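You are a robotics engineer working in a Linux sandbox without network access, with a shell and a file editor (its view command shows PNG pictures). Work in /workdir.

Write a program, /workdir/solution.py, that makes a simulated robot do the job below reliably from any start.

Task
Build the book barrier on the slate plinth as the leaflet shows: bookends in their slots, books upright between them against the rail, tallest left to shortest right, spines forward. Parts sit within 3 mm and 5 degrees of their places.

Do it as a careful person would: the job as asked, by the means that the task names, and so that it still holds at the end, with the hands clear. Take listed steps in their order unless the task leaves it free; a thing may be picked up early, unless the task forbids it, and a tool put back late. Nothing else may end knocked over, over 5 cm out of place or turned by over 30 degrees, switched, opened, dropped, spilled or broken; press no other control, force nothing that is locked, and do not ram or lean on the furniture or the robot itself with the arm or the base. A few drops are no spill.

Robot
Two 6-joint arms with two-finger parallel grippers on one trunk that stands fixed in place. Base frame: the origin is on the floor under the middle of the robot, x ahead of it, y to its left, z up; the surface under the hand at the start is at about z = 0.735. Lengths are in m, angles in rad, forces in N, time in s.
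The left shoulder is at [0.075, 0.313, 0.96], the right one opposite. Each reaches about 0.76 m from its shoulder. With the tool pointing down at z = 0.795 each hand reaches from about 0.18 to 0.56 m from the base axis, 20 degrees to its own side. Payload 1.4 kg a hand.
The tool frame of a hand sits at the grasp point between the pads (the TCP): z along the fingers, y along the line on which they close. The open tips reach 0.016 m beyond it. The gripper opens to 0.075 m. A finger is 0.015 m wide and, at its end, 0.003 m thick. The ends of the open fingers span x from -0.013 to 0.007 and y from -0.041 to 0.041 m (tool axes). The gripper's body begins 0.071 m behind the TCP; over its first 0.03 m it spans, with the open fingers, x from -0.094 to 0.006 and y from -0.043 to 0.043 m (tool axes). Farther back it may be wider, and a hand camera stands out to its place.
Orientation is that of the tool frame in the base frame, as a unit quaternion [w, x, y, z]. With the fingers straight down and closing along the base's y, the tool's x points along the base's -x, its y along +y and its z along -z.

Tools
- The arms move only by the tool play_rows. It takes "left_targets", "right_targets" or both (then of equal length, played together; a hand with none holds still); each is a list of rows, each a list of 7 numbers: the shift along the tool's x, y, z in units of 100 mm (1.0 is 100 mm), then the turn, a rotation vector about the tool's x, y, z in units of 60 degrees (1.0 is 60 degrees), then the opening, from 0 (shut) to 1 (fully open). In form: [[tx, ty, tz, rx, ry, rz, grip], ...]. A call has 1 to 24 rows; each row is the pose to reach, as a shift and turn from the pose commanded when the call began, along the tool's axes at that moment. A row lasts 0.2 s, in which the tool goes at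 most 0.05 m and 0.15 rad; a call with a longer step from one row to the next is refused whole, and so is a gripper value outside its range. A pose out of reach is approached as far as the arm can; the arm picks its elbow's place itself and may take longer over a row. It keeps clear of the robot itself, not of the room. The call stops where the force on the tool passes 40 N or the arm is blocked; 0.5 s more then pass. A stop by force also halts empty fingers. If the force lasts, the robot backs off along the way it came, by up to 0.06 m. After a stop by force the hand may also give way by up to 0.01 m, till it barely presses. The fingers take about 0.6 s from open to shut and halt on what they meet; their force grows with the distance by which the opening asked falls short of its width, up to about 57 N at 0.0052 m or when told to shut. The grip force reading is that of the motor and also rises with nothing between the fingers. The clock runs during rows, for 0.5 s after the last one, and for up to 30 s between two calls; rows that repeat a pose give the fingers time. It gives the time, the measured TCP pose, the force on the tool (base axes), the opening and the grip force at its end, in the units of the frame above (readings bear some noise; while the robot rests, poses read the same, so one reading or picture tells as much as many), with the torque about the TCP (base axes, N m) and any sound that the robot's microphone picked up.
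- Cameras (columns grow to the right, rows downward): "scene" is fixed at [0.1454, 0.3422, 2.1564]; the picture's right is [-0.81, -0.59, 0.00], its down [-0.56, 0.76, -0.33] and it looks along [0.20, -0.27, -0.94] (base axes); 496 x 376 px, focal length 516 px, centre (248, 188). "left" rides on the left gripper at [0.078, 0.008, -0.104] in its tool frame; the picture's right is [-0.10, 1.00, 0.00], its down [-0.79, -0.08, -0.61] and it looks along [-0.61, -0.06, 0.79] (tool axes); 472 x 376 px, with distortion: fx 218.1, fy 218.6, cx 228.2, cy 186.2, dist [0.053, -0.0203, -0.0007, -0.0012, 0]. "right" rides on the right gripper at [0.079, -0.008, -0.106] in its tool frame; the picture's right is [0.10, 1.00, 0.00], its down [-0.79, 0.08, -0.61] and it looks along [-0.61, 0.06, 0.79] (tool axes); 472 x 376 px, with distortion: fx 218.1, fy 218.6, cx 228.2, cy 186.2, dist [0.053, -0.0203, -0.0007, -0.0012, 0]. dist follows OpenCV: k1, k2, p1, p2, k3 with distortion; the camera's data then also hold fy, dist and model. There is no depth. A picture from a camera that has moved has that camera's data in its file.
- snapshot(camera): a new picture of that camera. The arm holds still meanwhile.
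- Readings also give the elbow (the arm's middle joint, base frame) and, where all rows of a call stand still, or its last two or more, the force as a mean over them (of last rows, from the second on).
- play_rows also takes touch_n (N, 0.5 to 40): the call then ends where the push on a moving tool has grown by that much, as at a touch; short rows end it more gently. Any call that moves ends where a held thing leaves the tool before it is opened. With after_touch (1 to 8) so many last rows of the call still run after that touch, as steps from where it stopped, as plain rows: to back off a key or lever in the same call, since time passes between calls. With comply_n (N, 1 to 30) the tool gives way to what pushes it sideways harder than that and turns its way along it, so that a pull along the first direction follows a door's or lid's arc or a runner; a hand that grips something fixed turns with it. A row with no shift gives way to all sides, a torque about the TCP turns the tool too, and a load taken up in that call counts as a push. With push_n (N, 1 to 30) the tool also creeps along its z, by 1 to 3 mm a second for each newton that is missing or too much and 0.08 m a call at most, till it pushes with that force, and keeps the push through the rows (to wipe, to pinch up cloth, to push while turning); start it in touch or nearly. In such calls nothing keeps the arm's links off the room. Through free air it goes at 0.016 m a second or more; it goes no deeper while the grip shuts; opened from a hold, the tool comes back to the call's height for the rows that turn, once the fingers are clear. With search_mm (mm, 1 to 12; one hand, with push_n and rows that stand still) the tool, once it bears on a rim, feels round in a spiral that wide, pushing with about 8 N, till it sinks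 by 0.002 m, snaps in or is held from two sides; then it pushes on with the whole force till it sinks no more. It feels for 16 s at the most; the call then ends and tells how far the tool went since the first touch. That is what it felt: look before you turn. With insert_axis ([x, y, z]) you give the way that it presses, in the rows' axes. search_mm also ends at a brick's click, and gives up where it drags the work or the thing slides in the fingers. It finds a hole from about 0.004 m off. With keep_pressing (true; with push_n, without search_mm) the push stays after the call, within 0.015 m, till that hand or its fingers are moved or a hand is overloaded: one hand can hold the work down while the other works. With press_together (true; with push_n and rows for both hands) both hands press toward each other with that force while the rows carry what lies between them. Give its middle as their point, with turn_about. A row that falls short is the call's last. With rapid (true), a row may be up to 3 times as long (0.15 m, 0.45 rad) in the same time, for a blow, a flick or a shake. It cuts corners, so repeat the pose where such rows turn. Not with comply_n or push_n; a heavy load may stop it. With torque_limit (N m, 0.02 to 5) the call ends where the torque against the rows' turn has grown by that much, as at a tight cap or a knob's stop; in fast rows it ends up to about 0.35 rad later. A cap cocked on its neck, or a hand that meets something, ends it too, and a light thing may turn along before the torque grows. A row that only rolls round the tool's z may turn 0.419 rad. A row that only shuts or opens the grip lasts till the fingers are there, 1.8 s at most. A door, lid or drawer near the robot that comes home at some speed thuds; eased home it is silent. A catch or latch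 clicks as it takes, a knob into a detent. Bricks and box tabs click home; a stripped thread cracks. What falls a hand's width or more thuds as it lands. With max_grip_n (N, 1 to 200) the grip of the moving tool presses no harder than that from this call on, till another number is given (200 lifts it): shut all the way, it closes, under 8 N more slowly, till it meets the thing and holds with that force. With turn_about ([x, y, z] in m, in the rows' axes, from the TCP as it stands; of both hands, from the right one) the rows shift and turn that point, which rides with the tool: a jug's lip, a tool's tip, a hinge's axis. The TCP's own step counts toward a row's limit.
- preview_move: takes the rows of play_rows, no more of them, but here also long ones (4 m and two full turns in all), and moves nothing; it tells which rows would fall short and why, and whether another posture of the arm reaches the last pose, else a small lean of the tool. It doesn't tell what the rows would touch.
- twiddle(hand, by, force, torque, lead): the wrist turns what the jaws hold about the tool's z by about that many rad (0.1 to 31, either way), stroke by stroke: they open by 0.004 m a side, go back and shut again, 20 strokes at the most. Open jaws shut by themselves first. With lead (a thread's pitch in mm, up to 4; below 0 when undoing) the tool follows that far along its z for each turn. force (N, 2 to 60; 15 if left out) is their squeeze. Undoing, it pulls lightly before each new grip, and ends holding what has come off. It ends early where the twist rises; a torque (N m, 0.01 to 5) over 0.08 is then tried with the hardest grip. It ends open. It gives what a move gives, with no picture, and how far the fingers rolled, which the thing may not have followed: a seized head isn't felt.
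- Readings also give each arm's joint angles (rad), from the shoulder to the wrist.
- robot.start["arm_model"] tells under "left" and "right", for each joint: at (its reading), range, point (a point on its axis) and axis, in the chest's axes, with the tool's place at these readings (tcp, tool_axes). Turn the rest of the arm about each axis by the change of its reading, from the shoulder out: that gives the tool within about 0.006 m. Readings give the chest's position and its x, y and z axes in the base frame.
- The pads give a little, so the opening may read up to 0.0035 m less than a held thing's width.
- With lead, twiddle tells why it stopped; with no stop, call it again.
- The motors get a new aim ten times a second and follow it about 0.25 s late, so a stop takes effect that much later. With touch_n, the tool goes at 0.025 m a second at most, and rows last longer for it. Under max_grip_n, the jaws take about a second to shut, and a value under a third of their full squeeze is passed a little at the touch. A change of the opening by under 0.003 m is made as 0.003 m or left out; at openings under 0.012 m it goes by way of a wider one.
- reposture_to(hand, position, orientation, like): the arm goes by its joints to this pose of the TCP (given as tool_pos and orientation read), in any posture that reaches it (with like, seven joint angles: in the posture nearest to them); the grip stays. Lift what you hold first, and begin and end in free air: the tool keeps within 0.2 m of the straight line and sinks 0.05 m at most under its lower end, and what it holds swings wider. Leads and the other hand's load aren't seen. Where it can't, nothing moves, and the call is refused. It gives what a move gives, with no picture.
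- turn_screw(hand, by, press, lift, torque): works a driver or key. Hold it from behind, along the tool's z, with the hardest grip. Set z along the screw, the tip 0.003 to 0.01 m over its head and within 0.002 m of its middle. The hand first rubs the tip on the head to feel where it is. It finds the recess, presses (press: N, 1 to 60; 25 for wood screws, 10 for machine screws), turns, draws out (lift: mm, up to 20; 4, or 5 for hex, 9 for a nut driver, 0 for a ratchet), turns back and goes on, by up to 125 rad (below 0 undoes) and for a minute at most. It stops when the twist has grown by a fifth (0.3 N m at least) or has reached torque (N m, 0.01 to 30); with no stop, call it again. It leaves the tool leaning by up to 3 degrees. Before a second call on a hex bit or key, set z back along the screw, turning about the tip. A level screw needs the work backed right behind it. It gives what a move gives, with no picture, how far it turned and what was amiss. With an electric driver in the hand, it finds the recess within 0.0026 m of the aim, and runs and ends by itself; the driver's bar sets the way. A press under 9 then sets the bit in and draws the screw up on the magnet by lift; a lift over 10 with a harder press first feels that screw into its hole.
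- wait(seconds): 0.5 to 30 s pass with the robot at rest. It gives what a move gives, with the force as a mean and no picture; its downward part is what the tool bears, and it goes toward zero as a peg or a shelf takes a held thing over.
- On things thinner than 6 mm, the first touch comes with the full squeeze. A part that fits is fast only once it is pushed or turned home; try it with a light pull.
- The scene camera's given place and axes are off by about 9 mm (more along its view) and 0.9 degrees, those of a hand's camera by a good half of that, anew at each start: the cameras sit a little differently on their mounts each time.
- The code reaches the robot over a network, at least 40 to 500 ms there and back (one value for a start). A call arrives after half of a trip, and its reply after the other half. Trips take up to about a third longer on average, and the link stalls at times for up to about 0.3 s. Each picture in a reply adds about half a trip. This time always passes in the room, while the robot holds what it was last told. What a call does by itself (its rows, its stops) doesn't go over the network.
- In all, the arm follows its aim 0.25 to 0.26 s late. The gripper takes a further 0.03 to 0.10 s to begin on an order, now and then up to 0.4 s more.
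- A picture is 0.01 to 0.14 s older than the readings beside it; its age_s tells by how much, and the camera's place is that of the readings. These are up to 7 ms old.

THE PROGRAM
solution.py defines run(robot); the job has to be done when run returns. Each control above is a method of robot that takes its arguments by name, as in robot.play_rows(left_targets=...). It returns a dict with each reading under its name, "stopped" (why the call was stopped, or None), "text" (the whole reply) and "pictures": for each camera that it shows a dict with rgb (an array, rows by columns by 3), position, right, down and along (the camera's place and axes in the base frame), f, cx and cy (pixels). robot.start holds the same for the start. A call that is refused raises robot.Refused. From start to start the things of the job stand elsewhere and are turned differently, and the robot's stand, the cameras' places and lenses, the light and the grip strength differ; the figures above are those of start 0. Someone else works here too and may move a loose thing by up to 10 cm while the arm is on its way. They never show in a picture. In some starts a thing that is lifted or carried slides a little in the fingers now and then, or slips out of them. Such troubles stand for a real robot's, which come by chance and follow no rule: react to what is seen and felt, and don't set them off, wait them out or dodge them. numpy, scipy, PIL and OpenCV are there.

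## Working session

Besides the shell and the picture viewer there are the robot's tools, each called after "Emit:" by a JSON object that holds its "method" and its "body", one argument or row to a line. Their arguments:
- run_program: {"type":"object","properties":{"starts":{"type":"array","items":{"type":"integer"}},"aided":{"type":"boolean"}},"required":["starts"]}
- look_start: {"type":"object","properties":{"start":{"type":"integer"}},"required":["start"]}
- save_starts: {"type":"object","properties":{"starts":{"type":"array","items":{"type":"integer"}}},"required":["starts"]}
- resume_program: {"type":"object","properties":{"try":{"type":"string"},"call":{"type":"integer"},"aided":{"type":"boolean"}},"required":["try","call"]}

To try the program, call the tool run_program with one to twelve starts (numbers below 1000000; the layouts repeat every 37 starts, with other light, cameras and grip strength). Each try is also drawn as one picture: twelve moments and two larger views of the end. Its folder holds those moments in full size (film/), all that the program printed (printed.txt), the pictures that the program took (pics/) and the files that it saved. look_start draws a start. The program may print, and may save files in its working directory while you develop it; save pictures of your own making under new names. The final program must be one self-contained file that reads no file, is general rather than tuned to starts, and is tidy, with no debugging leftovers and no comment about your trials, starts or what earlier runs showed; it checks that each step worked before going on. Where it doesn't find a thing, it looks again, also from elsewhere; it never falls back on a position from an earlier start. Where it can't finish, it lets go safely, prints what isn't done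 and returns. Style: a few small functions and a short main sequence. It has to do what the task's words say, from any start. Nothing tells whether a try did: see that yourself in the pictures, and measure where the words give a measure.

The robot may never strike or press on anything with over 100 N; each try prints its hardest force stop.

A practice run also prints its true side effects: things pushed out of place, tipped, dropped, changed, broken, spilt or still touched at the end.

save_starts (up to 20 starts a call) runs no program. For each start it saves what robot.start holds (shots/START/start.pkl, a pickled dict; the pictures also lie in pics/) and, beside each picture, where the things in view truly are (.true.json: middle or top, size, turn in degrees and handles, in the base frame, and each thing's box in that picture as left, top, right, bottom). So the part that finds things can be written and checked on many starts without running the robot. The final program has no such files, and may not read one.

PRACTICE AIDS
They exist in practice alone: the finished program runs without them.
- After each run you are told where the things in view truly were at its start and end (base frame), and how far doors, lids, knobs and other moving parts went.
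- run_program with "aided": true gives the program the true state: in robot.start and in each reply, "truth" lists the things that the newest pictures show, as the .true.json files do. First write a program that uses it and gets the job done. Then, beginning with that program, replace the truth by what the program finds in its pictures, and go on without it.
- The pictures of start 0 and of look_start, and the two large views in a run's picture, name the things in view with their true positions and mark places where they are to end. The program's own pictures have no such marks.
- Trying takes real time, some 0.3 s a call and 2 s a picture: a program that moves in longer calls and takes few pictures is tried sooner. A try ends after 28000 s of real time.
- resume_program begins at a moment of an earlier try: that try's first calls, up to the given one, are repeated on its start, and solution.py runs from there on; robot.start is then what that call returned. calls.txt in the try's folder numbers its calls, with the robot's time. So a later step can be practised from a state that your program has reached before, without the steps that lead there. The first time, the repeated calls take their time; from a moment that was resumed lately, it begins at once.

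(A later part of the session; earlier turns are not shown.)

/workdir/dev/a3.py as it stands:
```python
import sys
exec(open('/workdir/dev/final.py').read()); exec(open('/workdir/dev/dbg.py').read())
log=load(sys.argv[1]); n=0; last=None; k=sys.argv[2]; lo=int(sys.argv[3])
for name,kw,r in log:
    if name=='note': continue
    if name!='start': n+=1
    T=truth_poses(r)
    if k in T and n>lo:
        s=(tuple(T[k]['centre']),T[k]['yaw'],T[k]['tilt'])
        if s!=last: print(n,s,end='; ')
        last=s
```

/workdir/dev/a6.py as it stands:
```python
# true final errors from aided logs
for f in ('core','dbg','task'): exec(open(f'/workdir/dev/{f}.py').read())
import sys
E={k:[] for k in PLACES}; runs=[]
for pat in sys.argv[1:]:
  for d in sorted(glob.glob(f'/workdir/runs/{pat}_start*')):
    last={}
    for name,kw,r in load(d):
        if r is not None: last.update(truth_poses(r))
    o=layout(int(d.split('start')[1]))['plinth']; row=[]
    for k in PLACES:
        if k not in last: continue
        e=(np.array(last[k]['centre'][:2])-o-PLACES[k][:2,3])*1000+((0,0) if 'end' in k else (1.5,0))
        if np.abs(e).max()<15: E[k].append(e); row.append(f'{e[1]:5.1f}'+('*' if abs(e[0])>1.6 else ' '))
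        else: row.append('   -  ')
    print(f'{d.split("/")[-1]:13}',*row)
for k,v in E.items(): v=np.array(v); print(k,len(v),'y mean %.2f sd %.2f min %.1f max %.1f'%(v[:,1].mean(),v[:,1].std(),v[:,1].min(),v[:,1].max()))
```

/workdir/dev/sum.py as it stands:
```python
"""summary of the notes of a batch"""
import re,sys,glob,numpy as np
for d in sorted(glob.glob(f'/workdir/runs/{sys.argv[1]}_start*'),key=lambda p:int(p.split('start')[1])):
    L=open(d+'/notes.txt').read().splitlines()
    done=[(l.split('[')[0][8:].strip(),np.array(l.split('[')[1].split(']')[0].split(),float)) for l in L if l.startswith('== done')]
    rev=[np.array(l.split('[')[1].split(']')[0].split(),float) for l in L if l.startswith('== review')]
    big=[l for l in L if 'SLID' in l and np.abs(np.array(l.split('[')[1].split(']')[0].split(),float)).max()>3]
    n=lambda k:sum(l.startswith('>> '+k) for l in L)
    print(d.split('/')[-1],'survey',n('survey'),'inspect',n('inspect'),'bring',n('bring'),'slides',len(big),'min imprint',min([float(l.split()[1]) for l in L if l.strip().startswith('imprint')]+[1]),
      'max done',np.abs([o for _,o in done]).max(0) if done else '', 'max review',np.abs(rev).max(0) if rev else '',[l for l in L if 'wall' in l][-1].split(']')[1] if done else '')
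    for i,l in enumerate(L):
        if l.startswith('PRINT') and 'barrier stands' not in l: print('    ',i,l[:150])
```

Emit:
{"method": "run_program", "body": {
  "starts": [12,22,18,19,4,16,23,24,25,26,28,30],
  "aided": true
}}

```text
start 12: the program ran to its end; ended at 668 s after 469 calls; force stops 0; side effects: none; picture: runs/026_start12/film.png
truly, at the start (base frame, m): granite bookend middle [0.6, 0.334, 0.826], turned -90.0 degrees; granite bookend middle [0.6, -0.206, 0.826], turned -90.0 degrees; black pocket book middle [0.437, -0.199, 0.837], turned -90.0 degrees; white pocket book middle [0.437, 0.388, 0.833], turned -90.0 degrees; green pocket book middle [0.437, -0.321, 0.829], turned -90.0 degrees; yellow pocket book middle [0.437, 0.266, 0.825], turned -90.0 degrees; blue pocket book middle [0.425, 0.449, 0.821], turned -90.0 degrees; pink pocket book middle [0.425, -0.26, 0.817], turned -90.0 degrees; brown pocket book middle [0.425, 0.327, 0.813], turned -90.0 degrees; orange pocket book middle [0.425, -0.138, 0.809], turned -90.0 degrees
truly, at the end (base frame, m): granite bookend middle [0.425, 0.184, 0.837], turned -90.0 degrees; granite bookend middle [0.425, -0.055, 0.837], turned -90.0 degrees; black pocket book middle [0.428, 0.159, 0.861], turned -90.0 degrees; white pocket book middle [0.428, 0.13, 0.857], turned -90.0 degrees; green pocket book middle [0.428, 0.101, 0.853], turned -90.0 degrees; yellow pocket book middle [0.428, 0.074, 0.849], turned -90.0 degrees; blue pocket book middle [0.428, 0.046, 0.845], turned -90.0 degrees; pink pocket book middle [0.428, 0.02, 0.841], turned -90.0 degrees; brown pocket book middle [0.428, -0.005, 0.837], turned -90.0 degrees; orange pocket book middle [0.428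, -0.033, 0.833], turned -90.0 degrees; slate plinth middle [0.43, 0.064, 0.77], turned -90.0 degrees; old mobile phone middle [0.376, 0.209, 0.619], turned 0.0 degrees
truly, parts that move: brown shipping box left bottom flap turns from 90 (shut) to 0 (open) degrees: 0 at the start, 0 to 0 on the way, 0 at the end; brown shipping box front bottom flap turns from 90 (shut) to 0 (open) degrees: 0 at the start, 0 to 0 on the way, 0 at the end
Starting over with the right bookend: stopped in row 7 (right hand): the held thing left the tool; the commanded pose is now the measured one.
The barrier stands; all parts are in place.

start 22: the program ran to its end; ended at 687 s after 454 calls; force stops 0; side effects: none; picture: runs/026_start22/film.png
truly, at the start (base frame, m): granite bookend middle [0.65, 0.334, 0.826], turned -90.0 degrees; granite bookend middle [0.65, -0.206, 0.826], turned -90.0 degrees; black pocket book middle [0.487, -0.199, 0.837], turned -90.0 degrees; white pocket book middle [0.487, 0.388, 0.833], turned -90.0 degrees; green pocket book middle [0.487, -0.321, 0.829], turned -90.0 degrees; yellow pocket book middle [0.487, 0.266, 0.825], turned -90.0 degrees; blue pocket book middle [0.475, 0.449, 0.821], turned -90.0 degrees; pink pocket book middle [0.475, -0.26, 0.817], turned -90.0 degrees; brown pocket book middle [0.475, 0.327, 0.813], turned -90.0 degrees; orange pocket book middle [0.475, -0.138, 0.809], turned -90.0 degrees; brown shipping box back bottom flap middle [0.411, -0.241, 0.612], turned to 0.0 degrees (shut 90.0, open 0.0)
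truly, at the end (base frame, m): granite bookend middle [0.475, 0.184, 0.837], turned -90.0 degrees; granite bookend middle [0.475, -0.055, 0.837], turned -90.0 degrees; black pocket book middle [0.478, 0.157, 0.861], turned -90.0 degrees; white pocket book middle [0.478, 0.128, 0.857], turned -90.0 degrees; green pocket book middle [0.478, 0.1, 0.853], turned -90.0 degrees; yellow pocket book middle [0.478, 0.074, 0.849], turned -90.0 degrees; blue pocket book middle [0.478, 0.047, 0.845], turned -90.0 degrees; pink pocket book middle [0.478, 0.02, 0.841], turned -90.0 degrees; brown pocket book middle [0.478, -0.006, 0.837], turned -90.0 degrees; orange pocket book middle [0.478, -0.033, 0.833], turned -90.0 degrees; slate plinth middle [0.48, 0.064, 0.77], turned -90.0 degrees; brown shipping box back bottom flap middle [0.411, -0.241, 0.612], turned to 0.0 degrees (shut 90.0, open 0.0)
truly, parts that move: brown shipping box back bottom flap turns from 90 (shut) to 0 (open) degrees: 0 at the start, 0 to 0 on the way, 0 at the end; brown shipping box left bottom flap turns from 90 (shut) to 0 (open) degrees: 0 at the start, 0 to 0 on the way, 0 at the end; brown shipping box front bottom flap turns from 90 (shut) to 0 (open) degrees: 0 at the start, 0 to 0 on the way, 0 at the end
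The barrier stands; all parts are in place.

start 18: the program ran to its end; ended at 733 s after 467 calls; force stops 0; side effects: none; picture: runs/026_start18/film.png
truly, at the start (base frame, m): granite bookend middle [0.6, 0.334, 0.826], turned -90.0 degrees; granite bookend middle [0.6, -0.206, 0.826], turned -90.0 degrees; black pocket book middle [0.437, -0.199, 0.837], turned -90.0 degrees; white pocket book middle [0.437, 0.388, 0.833], turned -90.0 degrees; green pocket book middle [0.437, -0.321, 0.829], turned -90.0 degrees; yellow pocket book middle [0.437, 0.266, 0.825], turned -90.0 degrees; blue pocket book middle [0.425, 0.449, 0.821], turned -90.0 degrees; pink pocket book middle [0.425, -0.26, 0.817], turned -90.0 degrees; brown pocket book middle [0.425, 0.327, 0.813], turned -90.0 degrees; orange pocket book middle [0.425, -0.138, 0.809], turned -90.0 degrees; slate plinth middle [0.43, 0.064, 0.77], turned -90.0 degrees; green project board middle [0.505, 0.064, 0.745], turned -90.0 degrees; small brown board middle [0.458, 0.299, 0.604], turned 0.0 degrees; brown shipping box back bottom flap middle [0.361, -0.241, 0.612], turned to 0.0 degrees (shut 90.0, open 0.0)
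truly, at the end (base frame, m): granite bookend middle [0.425, 0.184, 0.837], turned -90.0 degrees; granite bookend middle [0.425, -0.055, 0.837], turned -90.0 degrees; black pocket book middle [0.428, 0.158, 0.861], turned -90.0 degrees; white pocket book middle [0.428, 0.13, 0.857], turned -90.0 degrees; green pocket book middle [0.428, 0.102, 0.853], turned -90.0 degrees; yellow pocket book middle [0.428, 0.073, 0.849], turned -90.0 degrees; blue pocket book middle [0.428, 0.047, 0.845], turned -90.0 degrees; pink pocket book middle [0.428, 0.021, 0.841], turned -90.0 degrees; brown pocket book middle [0.428, -0.007, 0.837], turned -90.0 degrees; orange pocket book middle [0.428, -0.033, 0.833], turned -91.0 degrees; slate plinth middle [0.43, 0.064, 0.77], turned -90.0 degrees; brown shipping box back bottom flap middle [0.361, -0.241, 0.612], turned to 0.0 degrees (shut 90.0, open 0.0)
truly, parts that move: brown shipping box back bottom flap turns from 90 (shut) to 0 (open) degrees: 0 at the start, 0 to 0 on the way, 0 at the end; brown shipping box left bottom flap turns from 90 (shut) to 0 (open) degrees: 0 at the start, 0 to 0 on the way, 0 at the end; brown shipping box front bottom flap turns from 90 (shut) to 0 (open) degrees: 0 at the start, 0 to 0 on the way, 0 at the end
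Starting over with the pink: stopped in row 8 (right hand): the held thing left the tool; the commanded pose is now the measured one.
The barrier stands; all parts are in place.

start 19: the program ran to its end; ended at 655 s after 434 calls; force stops 0; side effects: none; picture: runs/026_start19/film.png
truly, at the start (base frame, m): granite bookend middle [0.65, 0.284, 0.826], turned -90.0 degrees; granite bookend middle [0.65, -0.256, 0.826], turned -90.0 degrees; black pocket book middle [0.487, -0.249, 0.837], turned -90.0 degrees; white pocket book middle [0.487, 0.338, 0.833], turned -90.0 degrees; green pocket book middle [0.487, -0.371, 0.829], turned -90.0 degrees; yellow pocket book middle [0.487, 0.216, 0.825], turned -90.0 degrees; blue pocket book middle [0.475, 0.399, 0.821], turned -90.0 degrees; pink pocket book middle [0.475, -0.31, 0.817], turned -90.0 degrees; brown pocket book middle [0.475, 0.277, 0.813], turned -90.0 degrees; orange pocket book middle [0.475, -0.188, 0.809], turned -90.0 degrees; brown shipping box back bottom flap middle [0.411, -0.291, 0.612], turned to 0.0 degrees (shut 90.0, open 0.0)
truly, at the end (base frame, m): granite bookend middle [0.62, 0.116, 0.753], turned 6.0 degrees; granite bookend middle [0.65, -0.256, 0.826], turned -90.0 degrees; black pocket book middle [0.487, -0.249, 0.837], turned -90.0 degrees; white pocket book middle [0.487, 0.338, 0.833], turned -90.0 degrees; green pocket book middle [0.487, -0.371, 0.829], turned -90.0 degrees; yellow pocket book middle [0.487, 0.216, 0.825], turned -90.0 degrees; blue pocket book middle [0.475, 0.399, 0.821], turned -90.0 degrees; pink pocket book middle [0.475, -0.31, 0.817], turned -90.0 degrees; brown pocket book middle [0.475, 0.277, 0.813],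 turned -90.0 degrees; orange pocket book middle [0.475, -0.188, 0.809], turned -90.0 degrees; brown shipping box back bottom flap middle [0.411, -0.291, 0.612], turned to 0.0 degrees (shut 90.0, open 0.0)
truly, parts that move: brown shipping box back bottom flap turns from 90 (shut) to 0 (open) degrees: 0 at the start, 0 to 0 on the way, 0 at the end; brown shipping box left bottom flap turns from 90 (shut) to 0 (open) degrees: 0 at the start, 0 to 0 on the way, 0 at the end; brown shipping box front bottom flap turns from 90 (shut) to 0 (open) degrees: 0 at the start, 0 to 0 on the way, 0 at the end
Starting over with the left bookend: stopped in row 6 (left hand): the held thing left the tool; the commanded pose is now the measured one.
Starting over with the left bookend: cannot find the left bookend.
Starting over with the left bookend: cannot find the left bookend.
Starting over with the left bookend: cannot find the left bookend.
Starting over with the left bookend: cannot find the left bookend.
Starting over with the left bookend: cannot find the left bookend.
Stopped: the left bookend could not be placed.
Not seen in place: left bookend, black, white, green, yellow, blue, pink, brown, orange, right bookend.

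start 4: the program ran to its end; ended at 685 s after 421 calls; force stops 0; side effects: none; picture: runs/026_start4/film.png
truly, at the start (base frame, m): granite bookend middle [0.6, 0.334, 0.826], turned -90.0 degrees; granite bookend middle [0.6, -0.206, 0.826], turned -90.0 degrees; black pocket book middle [0.437, -0.199, 0.837], turned -90.0 degrees; white pocket book middle [0.437, 0.388, 0.833], turned -90.0 degrees; green pocket book middle [0.437, -0.321, 0.829], turned -90.0 degrees; yellow pocket book middle [0.437, 0.266, 0.825], turned -90.0 degrees; blue pocket book middle [0.425, 0.449, 0.821], turned -90.0 degrees; pink pocket book middle [0.425, -0.26, 0.817], turned -90.0 degrees; brown pocket book middle [0.425, 0.327, 0.813], turned -90.0 degrees; orange pocket book middle [0.425, -0.138, 0.809], turned -90.0 degrees; slate plinth middle [0.43, 0.064, 0.77], turned -90.0 degrees; green project board middle [0.505, 0.064, 0.745], turned -90.0 degrees; old mobile phone middle [0.376, 0.209, 0.619], turned 0.0 degrees; small brown board middle [0.458, 0.299, 0.604], turned 0.0 degrees; brown shipping box back bottom flap middle [0.361, -0.241, 0.612], turned to 0.0 degrees (shut 90.0, open 0.0)
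truly, at the end (base frame, m): granite bookend middle [0.425, 0.183, 0.837], turned -90.0 degrees; granite bookend middle [0.425, -0.055, 0.837], turned -90.0 degrees; black pocket book middle [0.428, 0.158, 0.861], turned -90.0 degrees; white pocket book middle [0.428, 0.13, 0.857], turned -90.0 degrees; green pocket book middle [0.428, 0.101, 0.853], turned -90.0 degrees; yellow pocket book middle [0.428, 0.074, 0.849], turned -90.0 degrees; blue pocket book middle [0.428, 0.047, 0.845], turned -90.0 degrees; pink pocket book middle [0.428, 0.018, 0.841], turned -90.0 degrees; brown pocket book middle [0.428, -0.007, 0.837], turned -90.0 degrees; orange pocket book middle [0.428, -0.033, 0.833], turned -90.0 degrees; slate plinth middle [0.43, 0.064, 0.77], turned -90.0 degrees; brown shipping box back bottom flap middle [0.361, -0.241, 0.612], turned to 0.0 degrees (shut 90.0, open 0.0); old mobile phone middle [0.376, 0.209, 0.619], turned 0.0 degrees
truly, parts that move: brown shipping box back bottom flap turns from 90 (shut) to 0 (open) degrees: 0 at the start, 0 to 0 on the way, 0 at the end; brown shipping box left bottom flap turns from 90 (shut) to 0 (open) degrees: 0 at the start, 0 to 0 on the way, 0 at the end
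The barrier stands; all parts are in place.

start 16: the program ran to its end; ended at 618 s after 439 calls; force stops 0; side effects: none; picture: runs/026_start16/film.png
truly, at the start (base frame, m): granite bookend middle [0.65, 0.284, 0.826], turned -90.0 degrees; granite bookend middle [0.65, -0.256, 0.826], turned -90.0 degrees; black pocket book middle [0.487, -0.249, 0.837], turned -90.0 degrees; white pocket book middle [0.487, 0.338, 0.833], turned -90.0 degrees; green pocket book middle [0.487, -0.371, 0.829], turned -90.0 degrees; yellow pocket book middle [0.487, 0.216, 0.825], turned -90.0 degrees; blue pocket book middle [0.475, 0.399, 0.821], turned -90.0 degrees; pink pocket book middle [0.475, -0.31, 0.817], turned -90.0 degrees; brown pocket book middle [0.475, 0.277, 0.813], turned -90.0 degrees; orange pocket book middle [0.475, -0.188, 0.809], turned -90.0 degrees; brown shipping box back bottom flap middle [0.411, -0.291, 0.612], turned to 0.0 degrees (shut 90.0, open 0.0)
truly, at the end (base frame, m): granite bookend middle [0.475, 0.134, 0.837], turned -90.0 degrees; granite bookend middle [0.476, -0.105, 0.837], turned -90.0 degrees; black pocket book middle [0.478, 0.107, 0.861], turned -90.0 degrees; white pocket book middle [0.478, 0.078, 0.857], turned -90.0 degrees; green pocket book middle [0.478, 0.05, 0.853], turned -90.0 degrees; yellow pocket book middle [0.478, 0.024, 0.849], turned -90.0 degrees; blue pocket book middle [0.478, -0.001, 0.845], turned -90.0 degrees; pink pocket book middle [0.478, -0.028, 0.841], turned -90.0 degrees; brown pocket book middle [0.478, -0.054, 0.837], turned -90.0 degrees; orange pocket book middle [0.478, -0.083, 0.833], turned -90.0 degrees
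truly, parts that move: brown shipping box back bottom flap turns from 90 (shut) to 0 (open) degrees: 0 at the start, 0 to 0 on the way, 0 at the end; brown shipping box left bottom flap turns from 90 (shut) to 0 (open) degrees: 0 at the start, 0 to 0 on the way, 0 at the end; brown shipping box front bottom flap turns from 90 (shut) to 0 (open) degrees: 0 at the start, 0 to 0 on the way, 0 at the end
The barrier stands; all parts are in place.

start 23: the program ran to its end; ended at 613 s after 425 calls; force stops 0; side effects: none; picture: runs/026_start23/film.png
truly, at the start (base frame, m): granite bookend middle [0.6, 0.334, 0.826], turned -90.0 degrees; granite bookend middle [0.6, -0.206, 0.826], turned -90.0 degrees; black pocket book middle [0.437, -0.199, 0.837], turned -90.0 degrees; white pocket book middle [0.437, 0.388, 0.833], turned -90.0 degrees; green pocket book middle [0.437, -0.321, 0.829], turned -90.0 degrees; yellow pocket book middle [0.437, 0.266, 0.825], turned -90.0 degrees; blue pocket book middle [0.425, 0.449, 0.821], turned -90.0 degrees; pink pocket book middle [0.425, -0.26, 0.817], turned -90.0 degrees; brown pocket book middle [0.425, 0.327, 0.813], turned -90.0 degrees; orange pocket book middle [0.425, -0.138, 0.809], turned -90.0 degrees
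truly, at the end (base frame, m): granite bookend middle [0.425, 0.184, 0.837], turned -90.0 degrees; granite bookend middle [0.425, -0.055, 0.837], turned -90.0 degrees; black pocket book middle [0.428, 0.158, 0.861], turned -90.0 degrees; white pocket book middle [0.428, 0.128, 0.857], turned -90.0 degrees; green pocket book middle [0.428, 0.1, 0.853], turned -90.0 degrees; yellow pocket book middle [0.428, 0.073, 0.849], turned -90.0 degrees; blue pocket book middle [0.428, 0.045, 0.845], turned -90.0 degrees; pink pocket book middle [0.428, 0.019, 0.841], turned -90.0 degrees; brown pocket book middle [0.428, -0.007, 0.837], turned -90.0 degrees; orange pocket book middle [0.428, -0.033, 0.833], turned -90.0 degrees; slate plinth middle [0.43, 0.064, 0.77], turned -90.0 degrees
truly, parts that move: brown shipping box left bottom flap turns from 90 (shut) to 0 (open) degrees: 0 at the start, 0 to 0 on the way, 0 at the end; brown shipping box front bottom flap turns from 90 (shut) to 0 (open) degrees: 0 at the start, 0 to 0 on the way, 0 at the end
The barrier stands; all parts are in place.

start 24: the program ran to its end; ended at 656 s after 428 calls; force stops 0; side effects: none; picture: runs/026_start24/film.png
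truly, at the start (base frame, m): granite bookend middle [0.6, 0.334, 0.826], turned -90.0 degrees; granite bookend middle [0.6, -0.206, 0.826], turned -90.0 degrees; black pocket book middle [0.437, -0.199, 0.837], turned -90.0 degrees; white pocket book middle [0.437, 0.388, 0.833], turned -90.0 degrees; green pocket book middle [0.437, -0.321, 0.829], turned -90.0 degrees; yellow pocket book middle [0.437, 0.266, 0.825], turned -90.0 degrees; blue pocket book middle [0.425, 0.449, 0.821], turned -90.0 degrees; pink pocket book middle [0.425, -0.26, 0.817], turned -90.0 degrees; brown pocket book middle [0.425, 0.327, 0.813], turned -90.0 degrees; orange pocket book middle [0.425, -0.138, 0.809], turned -90.0 degrees
truly, at the end (base frame, m): granite bookend middle [0.425, 0.184, 0.837], turned -90.0 degrees; granite bookend middle [0.425, -0.055, 0.837], turned -91.0 degrees; black pocket book middle [0.428, 0.159, 0.861], turned -90.0 degrees; white pocket book middle [0.428, 0.13, 0.857], turned -90.0 degrees; green pocket book middle [0.428, 0.102, 0.853], turned -90.0 degrees; yellow pocket book middle [0.428, 0.073, 0.849], turned -90.0 degrees; blue pocket book middle [0.428, 0.046, 0.845], turned -90.0 degrees; pink pocket book middle [0.428, 0.02, 0.841], turned -90.0 degrees; brown pocket book middle [0.428, -0.007, 0.837], turned -90.0 degrees; orange pocket book middle [0.428, -0.033, 0.833], turned -90.0 degrees; slate plinth middle [0.43, 0.064, 0.77], turned -90.0 degrees
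truly, parts that move: brown shipping box left bottom flap turns from 90 (shut) to 0 (open) degrees: 0 at the start, 0 to 0 on the way, 0 at the end; brown shipping box front bottom flap turns from 90 (shut) to 0 (open) degrees: 0 at the start, 0 to 0 on the way, 0 at the end
The barrier stands; all parts are in place.

start 25: the program ran to its end; ended at 698 s after 434 calls; force stops 0; side effects: none; picture: runs/026_start25/film.png
truly, at the start (base frame, m): granite bookend middle [0.6, 0.334, 0.826], turned -90.0 degrees; granite bookend middle [0.6, -0.206, 0.826], turned -90.0 degrees; black pocket book middle [0.437, -0.199, 0.837], turned -90.0 degrees; white pocket book middle [0.437, 0.388, 0.833], turned -90.0 degrees; green pocket book middle [0.437, -0.321, 0.829], turned -90.0 degrees; yellow pocket book middle [0.437, 0.266, 0.825], turned -90.0 degrees; blue pocket book middle [0.425, 0.449, 0.821], turned -90.0 degrees; pink pocket book middle [0.425, -0.26, 0.817], turned -90.0 degrees; brown pocket book middle [0.425, 0.327, 0.813], turned -90.0 degrees; orange pocket book middle [0.425, -0.138, 0.809], turned -90.0 degrees; brown shipping box back bottom flap middle [0.361, -0.241, 0.612], turned to 0.0 degrees (shut 90.0, open 0.0)
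truly, at the end (base frame, m): granite bookend middle [0.425, 0.183, 0.837], turned -90.0 degrees; granite bookend middle [0.425, -0.056, 0.837], turned -90.0 degrees; black pocket book middle [0.428, 0.156, 0.861], turned -90.0 degrees; white pocket book middle [0.428, 0.128, 0.857], turned -90.0 degrees; green pocket book middle [0.428, 0.1, 0.853], turned -90.0 degrees; yellow pocket book middle [0.428, 0.074, 0.849], turned -90.0 degrees; blue pocket book middle [0.428, 0.048, 0.845], turned -90.0 degrees; pink pocket book middle [0.428, 0.019, 0.841], turned -90.0 degrees; brown pocket book middle [0.428, -0.006, 0.837], turned -90.0 degrees; orange pocket book middle [0.428, -0.033, 0.833], turned -90.0 degrees; label feeder middle [0.458, 0.41, 0.646], turned 0.0 degrees; slate plinth middle [0.43, 0.064, 0.77], turned -90.0 degrees; old mobile phone middle [0.376, 0.209, 0.619], turned 0.0 degrees
truly, parts that move: brown shipping box back bottom flap turns from 90 (shut) to 0 (open) degrees: 0 at the start, 0 to 0 on the way, 0 at the end; brown shipping box left bottom flap turns from 90 (shut) to 0 (open) degrees: 0 at the start, 0 to 0 on the way, 0 at the end; brown shipping box front bottom flap turns from 90 (shut) to 0 (open) degrees: 0 at the start, 0 to 0 on the way, 0 at the end
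The barrier stands; all parts are in place.

start 26: the program ran to its end; ended at 678 s after 433 calls; force stops 0; side effects: none; picture: runs/026_start26/film.png
truly, at the start (base frame, m): granite bookend middle [0.65, 0.284, 0.826], turned -90.0 degrees; granite bookend middle [0.65, -0.256, 0.826], turned -90.0 degrees; black pocket book middle [0.487, -0.249, 0.837], turned -90.0 degrees; white pocket book middle [0.487, 0.338, 0.833], turned -90.0 degrees; green pocket book middle [0.487, -0.371, 0.829], turned -90.0 degrees; yellow pocket book middle [0.487, 0.216, 0.825], turned -90.0 degrees; blue pocket book middle [0.475, 0.399, 0.821], turned -90.0 degrees; pink pocket book middle [0.475, -0.31, 0.817], turned -90.0 degrees; brown pocket book middle [0.475, 0.277, 0.813], turned -90.0 degrees; orange pocket book middle [0.475, -0.188, 0.809], turned -90.0 degrees; brown shipping box back bottom flap middle [0.411, -0.291, 0.612], turned to 0.0 degrees (shut 90.0, open 0.0)
truly, at the end (base frame, m): granite bookend middle [0.475, 0.134, 0.837], turned -90.0 degrees; granite bookend middle [0.475, -0.106, 0.837], turned -90.0 degrees; black pocket book middle [0.478, 0.107, 0.861], turned -90.0 degrees; white pocket book middle [0.478, 0.079, 0.857], turned -90.0 degrees; green pocket book middle [0.478, 0.051, 0.853], turned -90.0 degrees; yellow pocket book middle [0.478, 0.025, 0.849], turned -90.0 degrees; blue pocket book middle [0.478, -0.003, 0.845], turned -90.0 degrees; pink pocket book middle [0.478, -0.029, 0.841], turned -90.0 degrees; brown pocket book middle [0.478, -0.054, 0.837], turned -90.0 degrees; orange pocket book middle [0.478, -0.084, 0.833], turned -90.0 degrees
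truly, parts that move: brown shipping box back bottom flap turns from 90 (shut) to 0 (open) degrees: 0 at the start, 0 to 0 on the way, 0 at the end; brown shipping box left bottom flap turns from 90 (shut) to 0 (open) degrees: 0 at the start, 0 to 0 on the way, 0 at the end; brown shipping box front bottom flap turns from 90 (shut) to 0 (open) degrees: 0 at the start, 0 to 0 on the way, 0 at the end
The barrier stands; all parts are in place.

start 28: the program ran to its end; ended at 689 s after 437 calls; force stops 0; side effects: none; picture: runs/026_start28/film.png
truly, at the start (base frame, m): granite bookend middle [0.6, 0.334, 0.826], turned -90.0 degrees; granite bookend middle [0.6, -0.206, 0.826], turned -90.0 degrees; black pocket book middle [0.437, -0.199, 0.837], turned -90.0 degrees; white pocket book middle [0.437, 0.388, 0.833], turned -90.0 degrees; green pocket book middle [0.437, -0.321, 0.829], turned -90.0 degrees; yellow pocket book middle [0.437, 0.266, 0.825], turned -90.0 degrees; blue pocket book middle [0.425, 0.449, 0.821], turned -90.0 degrees; pink pocket book middle [0.425, -0.26, 0.817], turned -90.0 degrees; brown pocket book middle [0.425, 0.327, 0.813], turned -90.0 degrees; orange pocket book middle [0.425, -0.138, 0.809], turned -90.0 degrees
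truly, at the end (base frame, m): granite bookend middle [0.425, 0.184, 0.837], turned -90.0 degrees; granite bookend middle [0.425, -0.056, 0.837], turned -90.0 degrees; black pocket book middle [0.428, 0.159, 0.861], turned -90.0 degrees; white pocket book middle [0.428, 0.129, 0.857], turned -90.0 degrees; green pocket book middle [0.428, 0.102, 0.853], turned -90.0 degrees; yellow pocket book middle [0.428, 0.075, 0.849], turned -90.0 degrees; blue pocket book middle [0.428, 0.048, 0.845], turned -90.0 degrees; pink pocket book middle [0.428, 0.021, 0.841], turned -90.0 degrees; brown pocket book middle [0.428, -0.004, 0.837], turned -90.0 degrees; orange pocket book middle [0.428, -0.032, 0.833], turned -90.0 degrees; slate plinth middle [0.43, 0.064, 0.77], turned -90.0 degrees
truly, parts that move: brown shipping box left bottom flap turns from 90 (shut) to 0 (open) degrees: 0 at the start, 0 to 0 on the way, 0 at the end; brown shipping box front bottom flap turns from 90 (shut) to 0 (open) degrees: 0 at the start, 0 to 0 on the way, 0 at the end
The barrier stands; all parts are in place.

start 30: the program ran to its end; ended at 708 s after 453 calls; force stops 0; side effects: none; picture: runs/026_start30/film.png
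truly, at the start (base frame, m): granite bookend middle [0.6, 0.334, 0.826], turned -90.0 degrees; granite bookend middle [0.6, -0.206, 0.826], turned -90.0 degrees; black pocket book middle [0.437, -0.199, 0.837], turned -90.0 degrees; white pocket book middle [0.437, 0.388, 0.833], turned -90.0 degrees; green pocket book middle [0.437, -0.321, 0.829], turned -90.0 degrees; yellow pocket book middle [0.437, 0.266, 0.825], turned -90.0 degrees; blue pocket book middle [0.425, 0.449, 0.821], turned -90.0 degrees; pink pocket book middle [0.425, -0.26, 0.817], turned -90.0 degrees; brown pocket book middle [0.425, 0.327, 0.813], turned -90.0 degrees; orange pocket book middle [0.425, -0.138, 0.809], turned -90.0 degrees; slate plinth middle [0.43, 0.064, 0.77], turned -90.0 degrees; green project board middle [0.505, 0.064, 0.745], turned -90.0 degrees; brown shipping box back bottom flap middle [0.361, -0.241, 0.612], turned to 0.0 degrees (shut 90.0, open 0.0)
truly, at the end (base frame, m): granite bookend middle [0.425, 0.184, 0.837], turned -90.0 degrees; granite bookend middle [0.425, -0.055, 0.837], turned -90.0 degrees; black pocket book middle [0.428, 0.159, 0.861], turned -90.0 degrees; white pocket book middle [0.428, 0.129, 0.857], turned -90.0 degrees; green pocket book middle [0.428, 0.101, 0.853], turned -90.0 degrees; yellow pocket book middle [0.428, 0.073, 0.849], turned -90.0 degrees; blue pocket book middle [0.428, 0.046, 0.845], turned -90.0 degrees; pink pocket book middle [0.428, 0.02, 0.841], turned -90.0 degrees; brown pocket book middle [0.428, -0.006, 0.837], turned -90.0 degrees; orange pocket book middle [0.428, -0.032, 0.833], turned -90.0 degrees; slate plinth middle [0.43, 0.064, 0.77], turned -90.0 degrees; brown shipping box back bottom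 flap middle [0.361, -0.241, 0.612], turned to 0.0 degrees (shut 90.0, open 0.0)
truly, parts that move: brown shipping box back bottom flap turns from 90 (shut) to 0 (open) degrees: 0 at the start, 0 to 0 on the way, 0 at the end; brown shipping box left bottom flap turns from 90 (shut) to 0 (open) degrees: 0 at the start, 0 to 0 on the way, 0 at the end; brown shipping box front bottom flap turns from 90 (shut) to 0 (open) degrees: 0 at the start, 0 to 0 on the way, 0 at the end
The barrier stands; all parts are in place.
```

```bash
cd /workdir && python dev/sum.py 026 | cut -c1-200; grep -B14 "^#.*left the tool" runs/026_start19/notes.txt | grep -v look | cut -c1-190;  python dev/a3.py runs/026_start19 "left bookend" 50 | cut -c1-600
```

```text
026_start4 survey 1 inspect 12 bring 10 slides 0 min imprint 0.9 max done [0.2 2.2 0.8 0.3 0.6 0.1] max review [1.5 2.2 1.2 0.  0.5 0.3]  cpu 152 wall 1147
026_start12 survey 1 inspect 13 bring 11 slides 2 min imprint 0.82 max done [0.2 1.2 0.8 0.1 0.3 0.2] max review [1.3 1.5 1.4 0.  0.5 0.5]  cpu 164 wall 1208
     821 PRINT Starting over with the right bookend: stopped in row 7 (right hand): the held thing left the tool; the commanded pose is now the measured one.
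026_start16 survey 1 inspect 12 bring 10 slides 2 min imprint 0.87 max done [0.4 2.  0.9 0.1 0.5 0.1] max review [1.6 2.9 1.2 0.  0.6 0.3]  cpu 161 wall 1146
026_start18 survey 1 inspect 13 bring 11 slides 1 min imprint 0.82 max done [0.1 1.6 0.5 0.1 0.2 0.2] max review [1.1 1.2 1.3 0.1 0.6 0.4]  cpu 161 wall 1264
     554 PRINT Starting over with the pink: stopped in row 8 (right hand): the held thing left the tool; the commanded pose is now the measured one.
026_start19 survey 20 inspect 14 bring 1 slides 0 min imprint 0.97 max done  max review  
     72 PRINT Starting over with the left bookend: stopped in row 6 (left hand): the held thing left the tool; the commanded pose is now the measured one.
     170 PRINT Starting over with the left bookend: cannot find the left bookend.
     270 PRINT Starting over with the left bookend: cannot find the left bookend.
     369 PRINT Starting over with the left bookend: cannot find the left bookend.
     479 PRINT Starting over with the left bookend: cannot find the left bookend.
     588 PRINT Starting over with the left bookend: cannot find the left bookend.
     590 PRINT Stopped: the left bookend could not be placed.
     592 PRINT Not seen in place: left bookend, black, white, green, yellow, blue, pink, brown, orange, right bookend.
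026_start22 survey 1 inspect 12 bring 12 slides 2 min imprint 0.88 max done [0.1 1.8 0.7 0.2 0.2 0.4] max review [1.4 1.7 1.2 0.2 0.7 0.5]  cpu 166 wall 1247
026_start23 survey 1 inspect 12 bring 10 slides 0 min imprint 0.81 max done [0.2 2.2 0.7 0.2 0.5 0.4] max review [1.7 1.9 1.  0.  0.5 0.4]  cpu 153 wall 1117
026_start24 survey 1 inspect 12 bring 10 slides 3 min imprint 0.54 max done [0.1 1.8 0.7 0.2 0.3 0.4] max review [1.9 1.2 1.2 0.  0.6 0.4]  cpu 159 wall 1156
026_start25 survey 1 inspect 12 bring 10 slides 0 min imprint 0.89 max done [0.4 1.7 0.8 0.2 0.4 0.1] max review [1.4 1.6 1.1 0.1 0.4 0.7]  cpu 161 wall 1219
026_start26 survey 1 inspect 12 bring 10 slides 0 min imprint 0.84 max done [0.2 3.6 0.7 0.2 0.2 0.3] max review [1.3 2.5 1.2 0.3 0.5 0.7]  cpu 162 wall 1228
026_start28 survey 1 inspect 12 bring 10 slides 1 min imprint 0.88 max done [0.3 0.5 0.5 0.  0.5 0.1] max review [1.8 2.1 1.1 0.2 0.6 0.4]  cpu 157 wall 1193
026_start30 survey 2 inspect 15 bring 10 slides 0 min imprint 0.88 max done [0.2 1.3 0.8 0.2 0.3 0.4] max review [2.  1.6 0.9 0.  0.5 0.5]  cpu 168 wall 1221
>> pick_up left bookend
#33 l at [659.1 284.1 900.2]  F [-0.6  1.  -0.4] g 0.0178
      left bookend: est [171.5 270.3  83.6] rot [ 0.  -0.1  0.5]  true [170. 270.  82.] yaw 0.0 tilt 0  diff [1.5 0.3 1.6]
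#35 l at [659.5 284.  912.2] err [ 0.2 -0.  -4.7] [-0.1  0.3 -0.1] F [-0.2  0.5 -5.4] g 0.0178
      imprint 0.98 
      left bookend: est [171.3 270.2  95.2] rot [-0.   0.2  0.4]  true [169. 271.  91.] yaw 0.0 tilt 1  diff [ 2.3 -0.8  4.2]
>> insert left bookend
>> bring left bookend
#37 l at [660.9 283.4 984.6] err [ 1.3 -0.7  7.4] [ 0.  -1.4  0. ] F [-1.7  0.5 -6.4] g 0.0178
      imprint 0.97 
      left bookend: est [174.4 269.6 167.5] rot [-0.  -1.2  0.4]  true [172. 271. 164.] yaw 0.0 tilt 1  diff [ 2.4 -1.4  3.5]
#39 l at [ 644.7  175.2 1013.3] err [21.7 24.4 36.1] [-0.7 -6.9  0.1] F [-1.   1.  -0.2] g 0.0 stopped in row 6 (left hand): the held thing left the tool; the commanded pose is now the measu
51 ((0.62, 0.116, 0.753), 6.0, 90); 
```

```bash
cd /workdir && for s in 12 18; do grep -B8 -A12 "^#.*left the tool" runs/026_start$s/notes.txt | grep -v "look\|imprint" | cut -c1-170; echo; done
```

```text
      right bookend: est [ 170.1 -271.7   95. ] rot [-0.2  0.1 -0. ]  true [ 169. -270.   92.] yaw 0.0 tilt 1  diff [ 1.1 -1.7  3. ]
>> insert right bookend
>> bring right bookend
#424 r at [ 605.2 -206.5  949.8] err [-0.  -0.6 -1.2] [-0.2 -0.1 -0.2] F [-1.  -0.4 -5.8] g 0.0177
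      right bookend: est [ 170.  -272.5  131.5] rot [-0.4 -0.  -0.2]  true [ 169. -271.  128.] yaw 0.0 tilt 1  diff [ 1.  -1.5  3.5]
#426 r at [ 500.3 -138.9  982.6] err [ 81.2 -26.1  31.6] [ 1.2 -7.  -0.3] F [ 0.3 -0.1  0.1] g 0.0 stopped in row 7 (right hand): the held thing left the tool; the comman
!! bring stopped in row 7 (right hand): the held thing left the tool; the commanded pose is now the measured one
!! insert stopped in row 7 (right hand): the held thing left the tool; the commanded pose is now the measured one
PRINT Starting over with the right bookend: stopped in row 7 (right hand): the held thing left the tool; the commanded pose is now the measured one.
>> put_back right bookend
>> let_go right bookend
#427 r at [ 500.4 -139.3  982.2] err [ 0.2 -0.4 -0.3] [-0.  0.  0.] F [0.3 1.  0.6] g 0.0
#428 r at [ 500.5 -139.4  982. ]  F [ 0.1 -0.4  1. ] g 0.0339
#429 r at [ 299.6 -378.3 1027.2] err [-0.4  1.7 -2.8] [0.3 0.2 0.1] F [ 0.   0.1 -1. ] g 0.0747
>> inspect right bookend
#430 r at [ 433.9 -126.3  959. ] err [-0.5 -0.5  0. ] [0.1 0.5 0.2] F [-0.5 -0.8 -0.2] g 0.0747
      right bookend: est [  79.1 -190.5   82.5] rot [ 0.   0.  -0.3]  true [  74. -223.   82.] yaw 0.0 tilt 0  diff [ 5.1 32.5  0.5]

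#284 r at [ 359.4 -263.   851.1]  F [-0.6  0.8  0.3] g 0.0237
      pink: est [  -4.1 -323.9   72.4] rot [-0.2 -0.1 -0.5]  true [  -5. -323.   73.] yaw 0.0 tilt 1  diff [ 0.9 -0.9 -0.6]
#286 r at [ 359.1 -262.   866.8] err [ 0.2  1.3 -0.3] [-0.1  0.3  0.2] F [ 0.   0.7 -2.2] g 0.0237
      pink: est [  -4.5 -323.2   86.5] rot [-0.2  0.4 -0.4]  true [  -5. -322.   88.] yaw 0.0 tilt 1  diff [ 0.5 -1.2 -1.5]
>> bring pink
#288 r at [ 365.1 -262.1 1016.4] err [6.2 0.5 8.8] [ 0.4 -2.1 -0.2] F [ 0.2 -0.5  0.3] g 0.0 heard: thud stopped in row 8 (right hand): the held thing left the tool; the 
!! bring stopped in row 8 (right hand): the held thing left the tool; the commanded pose is now the measured one
PRINT Starting over with the pink: stopped in row 8 (right hand): the held thing left the tool; the commanded pose is now the measured one.
>> put_back pink
>> let_go pink
#289 r at [ 364.  -261.8 1015.5] err [-1.1  0.3 -1. ] [-0.1  0.3 -0. ] F [ 0.4 -1.3  1. ] g 0.0
#290 r at [ 364.9 -262.  1016.2]  F [ 0.8  0.4 -0.2] g 0.0399
#291 r at [ 300.7 -379.1 1029.3] err [ 0.7  0.9 -0.7] [ 0.  -0.2 -0.1] F [-0.2  1.7 -0.9] g 0.075
>> inspect pink
#292 r at [ 330.2 -262.6  968.1] err [-1.8  0.  -0.9] [ 0.2 -0.  -0.1] F [-0.9 -0.2  0.1] g 0.075
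      pink: est [ -21.3 -320.8   73. ] rot [0.  0.  0.2]  true [ -22. -320.   73.] yaw 1.0 tilt 0  diff [ 0.7 -0.8 -0. ]
>> grip_book pink
```

```bash
cd /workdir && python dev/a6.py 026; grep "== done" runs/026_start26/notes.txt | cut -c1-80; n=$(grep -n "== done" runs/026_start26/notes.txt | awk -F'[][]' '{split($2,a," "); if (a[2]>3||a[2]<-3) print $1}' | cut -d: -f1); sed -n "$((n-32)),${n}p" runs/026_start26/notes.txt | cut -c1-200
```

```text
026_start12     0.6    0.8    1.0    0.2    0.4   -0.9   -0.2    1.0   -0.3    0.4 
026_start16     0.6   -1.2   -1.0   -0.8    0.4    2.1    1.8    2.0   -0.3    0.4 
026_start18     0.6   -0.2    1.0    1.2   -0.6    0.1    0.8   -1.0   -0.3    0.4 
026_start19      -      -      -      -      -      -      -      -      -      -  
026_start22     0.6   -1.2   -1.0   -0.8    0.4    0.1   -0.2    0.0   -0.3    0.4 
026_start23     0.6   -0.2   -1.0   -0.8   -0.6   -1.9   -1.2   -1.0   -0.3    0.4 
026_start24     0.6    0.8    1.0    1.2   -0.6   -0.9   -0.2   -1.0   -0.3    0.4 
026_start25    -0.4   -2.2   -1.0   -0.8    0.4    1.1   -1.2    0.0   -0.3   -0.6 
026_start26     0.6   -1.2    0.0    0.2    1.4    0.1    0.8    2.0   -1.3   -0.6 
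026_start28     0.6    0.8    0.0    1.2    1.4    1.1    0.8    2.0    0.7   -0.6 
026_start30     0.6    0.8    0.0    0.2   -0.6   -0.9   -0.2    0.0    0.7    0.4 
026_start4     -0.4   -0.2    1.0    0.2    0.4    0.1   -2.2   -1.0   -0.3    0.4 
left bookend 11 y mean 0.42 sd 0.39 min -0.4 max 0.6
black 11 y mean -0.29 sd 1.00 min -2.2 max 0.8
white 11 y mean 0.00 sd 0.85 min -1.0 max 1.0
green 11 y mean 0.11 sd 0.79 min -0.8 max 1.2
yellow 11 y mean 0.22 sd 0.72 min -0.6 max 1.4
blue 11 y mean 0.01 sd 1.08 min -1.9 max 2.1
pink 11 y mean -0.11 sd 1.08 min -2.2 max 1.8
brown 11 y mean 0.27 sd 1.21 min -1.0 max 2.0
orange 11 y mean -0.21 sd 0.51 min -1.3 max 0.7
right bookend 11 y mean 0.13 sd 0.45 min -0.6 max 0.4
== done left bookend [-0.  -0.1  0.7  0.1 -0.2 -0. ] cpu 46 wall 276
== done black [-0.  -1.6  0.   0.   0.   0. ] cpu 61 wall 388
== done white [-0.1 -0.9  0.   0.   0.  -0.3] cpu 74 wall 496
== done green [-0.  -0.1  0.  -0.  -0.  -0.1] cpu 88 wall 612
== done yellow [-0.1  0.5  0.  -0.  -0.  -0.2] cpu 100 wall 720
== done blue [ 0.1 -0.9  0.  -0.  -0.   0. ] cpu 115 wall 840
== done pink [ 0.1 -0.   0.   0.   0.  -0. ] cpu 127 wall 935
== done brown [-0.1  1.2  0.  -0.  -0.  -0.2] cpu 141 wall 1038
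== done orange [ 0.  -3.6  0.   0.   0.   0.2] cpu 154 wall 1139
== done right bookend [ 0.2 -0.3 -0.5  0.2  0.2 -0.1] cpu 162 wall 1228
      imprint 0.95 
#379 look right placed=True plih:103/0.39/0.29 blak:29/0.94/0.71 whie:97/0.50/0.30 gren:122/0.74/0.40 yelw:114/0.75/0.40 blue:103/0.78/0.38 pink:85/0.62/0.48 bron:44/0.71/0.25 orae:81/0.89/0.23? rigd:
      off orange [-29.1  -0.6   0.    0.2  -0.   -0.3]
      orange: est [-29.1 -97.5  89. ] rot [ 0.2 -0.  -0.3]  true [-31. -97.  89.] yaw -1.0 tilt 0  diff [ 1.9 -0.5  0. ]
>> let_go orange
#380 r at [395.7 -82.6 877.5] err [0.  0.1 0.3] [-0. -0. -0.] F [-0.8  0.3  0.3] g 0.0246
#381 r at [395.9 -82.5 877.6]  F [-0.3 -0.6 -0.7] g 0.0408
#382 r at [362.9 -81.6 878.5] err [ 1.5  0.4 -1.5] [ 0.2  0.1 -0.2] F [ 0.7 -0.3  0.7] g 0.0408
#383 look right placed=True plih:100/0.41/0.33 blak:110/0.82/0.18 whie:104/0.72/0.35 gren:101/0.55/0.44 yelw:86/0.81/0.42 blue:74/0.84/0.32 pink:59/0.68/0.48 bron:68/0.68/0.23 orae:89/0.82/0.17 rigd:7
      off orange [-29.8  -0.6   0.   -0.   -0.   -0.2]
      orange: est [-29.8 -97.3  89. ] rot [-0.  -0.  -0.2]  true [-31. -97.  89.] yaw -1.0 tilt 0  diff [ 1.2 -0.3  0. ]
>> push_home orange
#384 r at [362.9 -82.8 878.4]  F [0.3 0.1 0.4] g 0.0116
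#385 r at [365.2 -83.2 876.4] err [-1.5 -0.9  0.4] [ 0.2  0.2 -0.4] F [-1.4 -0.3  0.6] g 0.0116
#386 r at [367.2 -81.4 876.7] err [0.6 0.8 0.7] [ 0.1 -0.3  0.4] F [ 0.1 -0.2  0. ] g 0.0116
#387 r at [382.1 -80.3 878. ] err [1.6 0.7 2. ] [ 0.  -0.4 -0.2] F [-1.4  0.7 -0.1] g 0.0116
#388 look right placed=True plih:100/0.33/0.30 blak:71/0.83/0.24 whie:114/0.68/0.31 gren:111/0.68/0.44 yelw:105/0.77/0.42 blue:93/0.74/0.40 pink:77/0.63/0.51 bron:65/0.76/0.25 orae:64/0.86/0.30 rigd:7
      off orange [-18.2  -1.3   0.   -0.   -0.    0.2]
      orange: est [-18.2 -98.   89. ] rot [-0.  -0.   0.2]  true [-20. -98.  89.] yaw 0.0 tilt 0  diff [ 1.8 -0.   0. ]
#389 r at [388.9 -79.7 876.5] err [ 0.5 -0.   0.5] [ 0.2 -0.3  0. ] F [-2.3 -0.6  0.2] g 0.0116
#390 look right placed=True plih:110/0.43/0.25 blak:65/0.87/0.20 whie:118/0.63/0.28 gren:115/0.72/0.38 yelw:110/0.72/0.36 blue:99/0.75/0.36 pink:83/0.63/0.48 bron:71/0.77/0.23 orae:64/0.93/0.29 rigd:7
      off orange [-9.9 -1.3  0.  -0.  -0.   0.2]
      orange: est [ -9.9 -98.   89. ] rot [-0.  -0.   0.2]  true [-11. -98.  89.] yaw 0.0 tilt 0  diff [1.1 0.  0. ]
#391 r at [396.8 -77.9 878.4] err [1.4 0.7 2.4] [ 0.4 -0.6 -0.2] F [-1.1  0.6  0. ] g 0.0116
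#392 look right placed=True plih:113/0.45/0.34 blak:59/0.91/0.27 whie:123/0.61/0.32 gren:121/0.70/0.40 yelw:115/0.76/0.43 blue:107/0.78/0.37 pink:89/0.63/0.56 bron:79/0.78/0.32 orae:65/0.91/0.31 rigd:
      off orange [-2.1 -0.9  0.  -0.  -0.  -0. ]
      orange: est [ -2.1 -97.6  89. ] rot [-0. -0. -0.]  true [ -4. -98.  89.] yaw -1.0 tilt 0  diff [1.9 0.4 0. ]
#393 r at [401.5 -77.6 874.2] err [-2.9  0.4 -1.8] [0.2 0.3 0.1] F [-2.8 -0.5  0.2] g 0.0116
#394 r at [371.4 -81.7 884.6] err [ 1.   1.  -1.4] [-0.1  0.2  0. ] F [0.2 1.2 0. ] g 0.0116
#395 look right placed=True plih:106/0.45/0.38 blak:74/0.84/0.18 whie:110/0.64/0.35 gren:106/0.69/0.48 yelw:101/0.76/0.45 blue:94/0.79/0.45 pink:77/0.63/0.62 bron:69/0.79/0.34 orae:57/0.89/0.35 rigd:7
      off orange [ 0.1 -2.6  0.  -0.  -0.   1.3]
      orange: est [  0.1 -99.3  89. ] rot [-0.  -0.   1.3]  true [ -2. -99.  89.] yaw 1.0 tilt 0  diff [ 2.1 -0.3  0. ]
== done orange [ 0.  -3.6  0.   0.   0.   0.2] cpu 154 wall 1139
```

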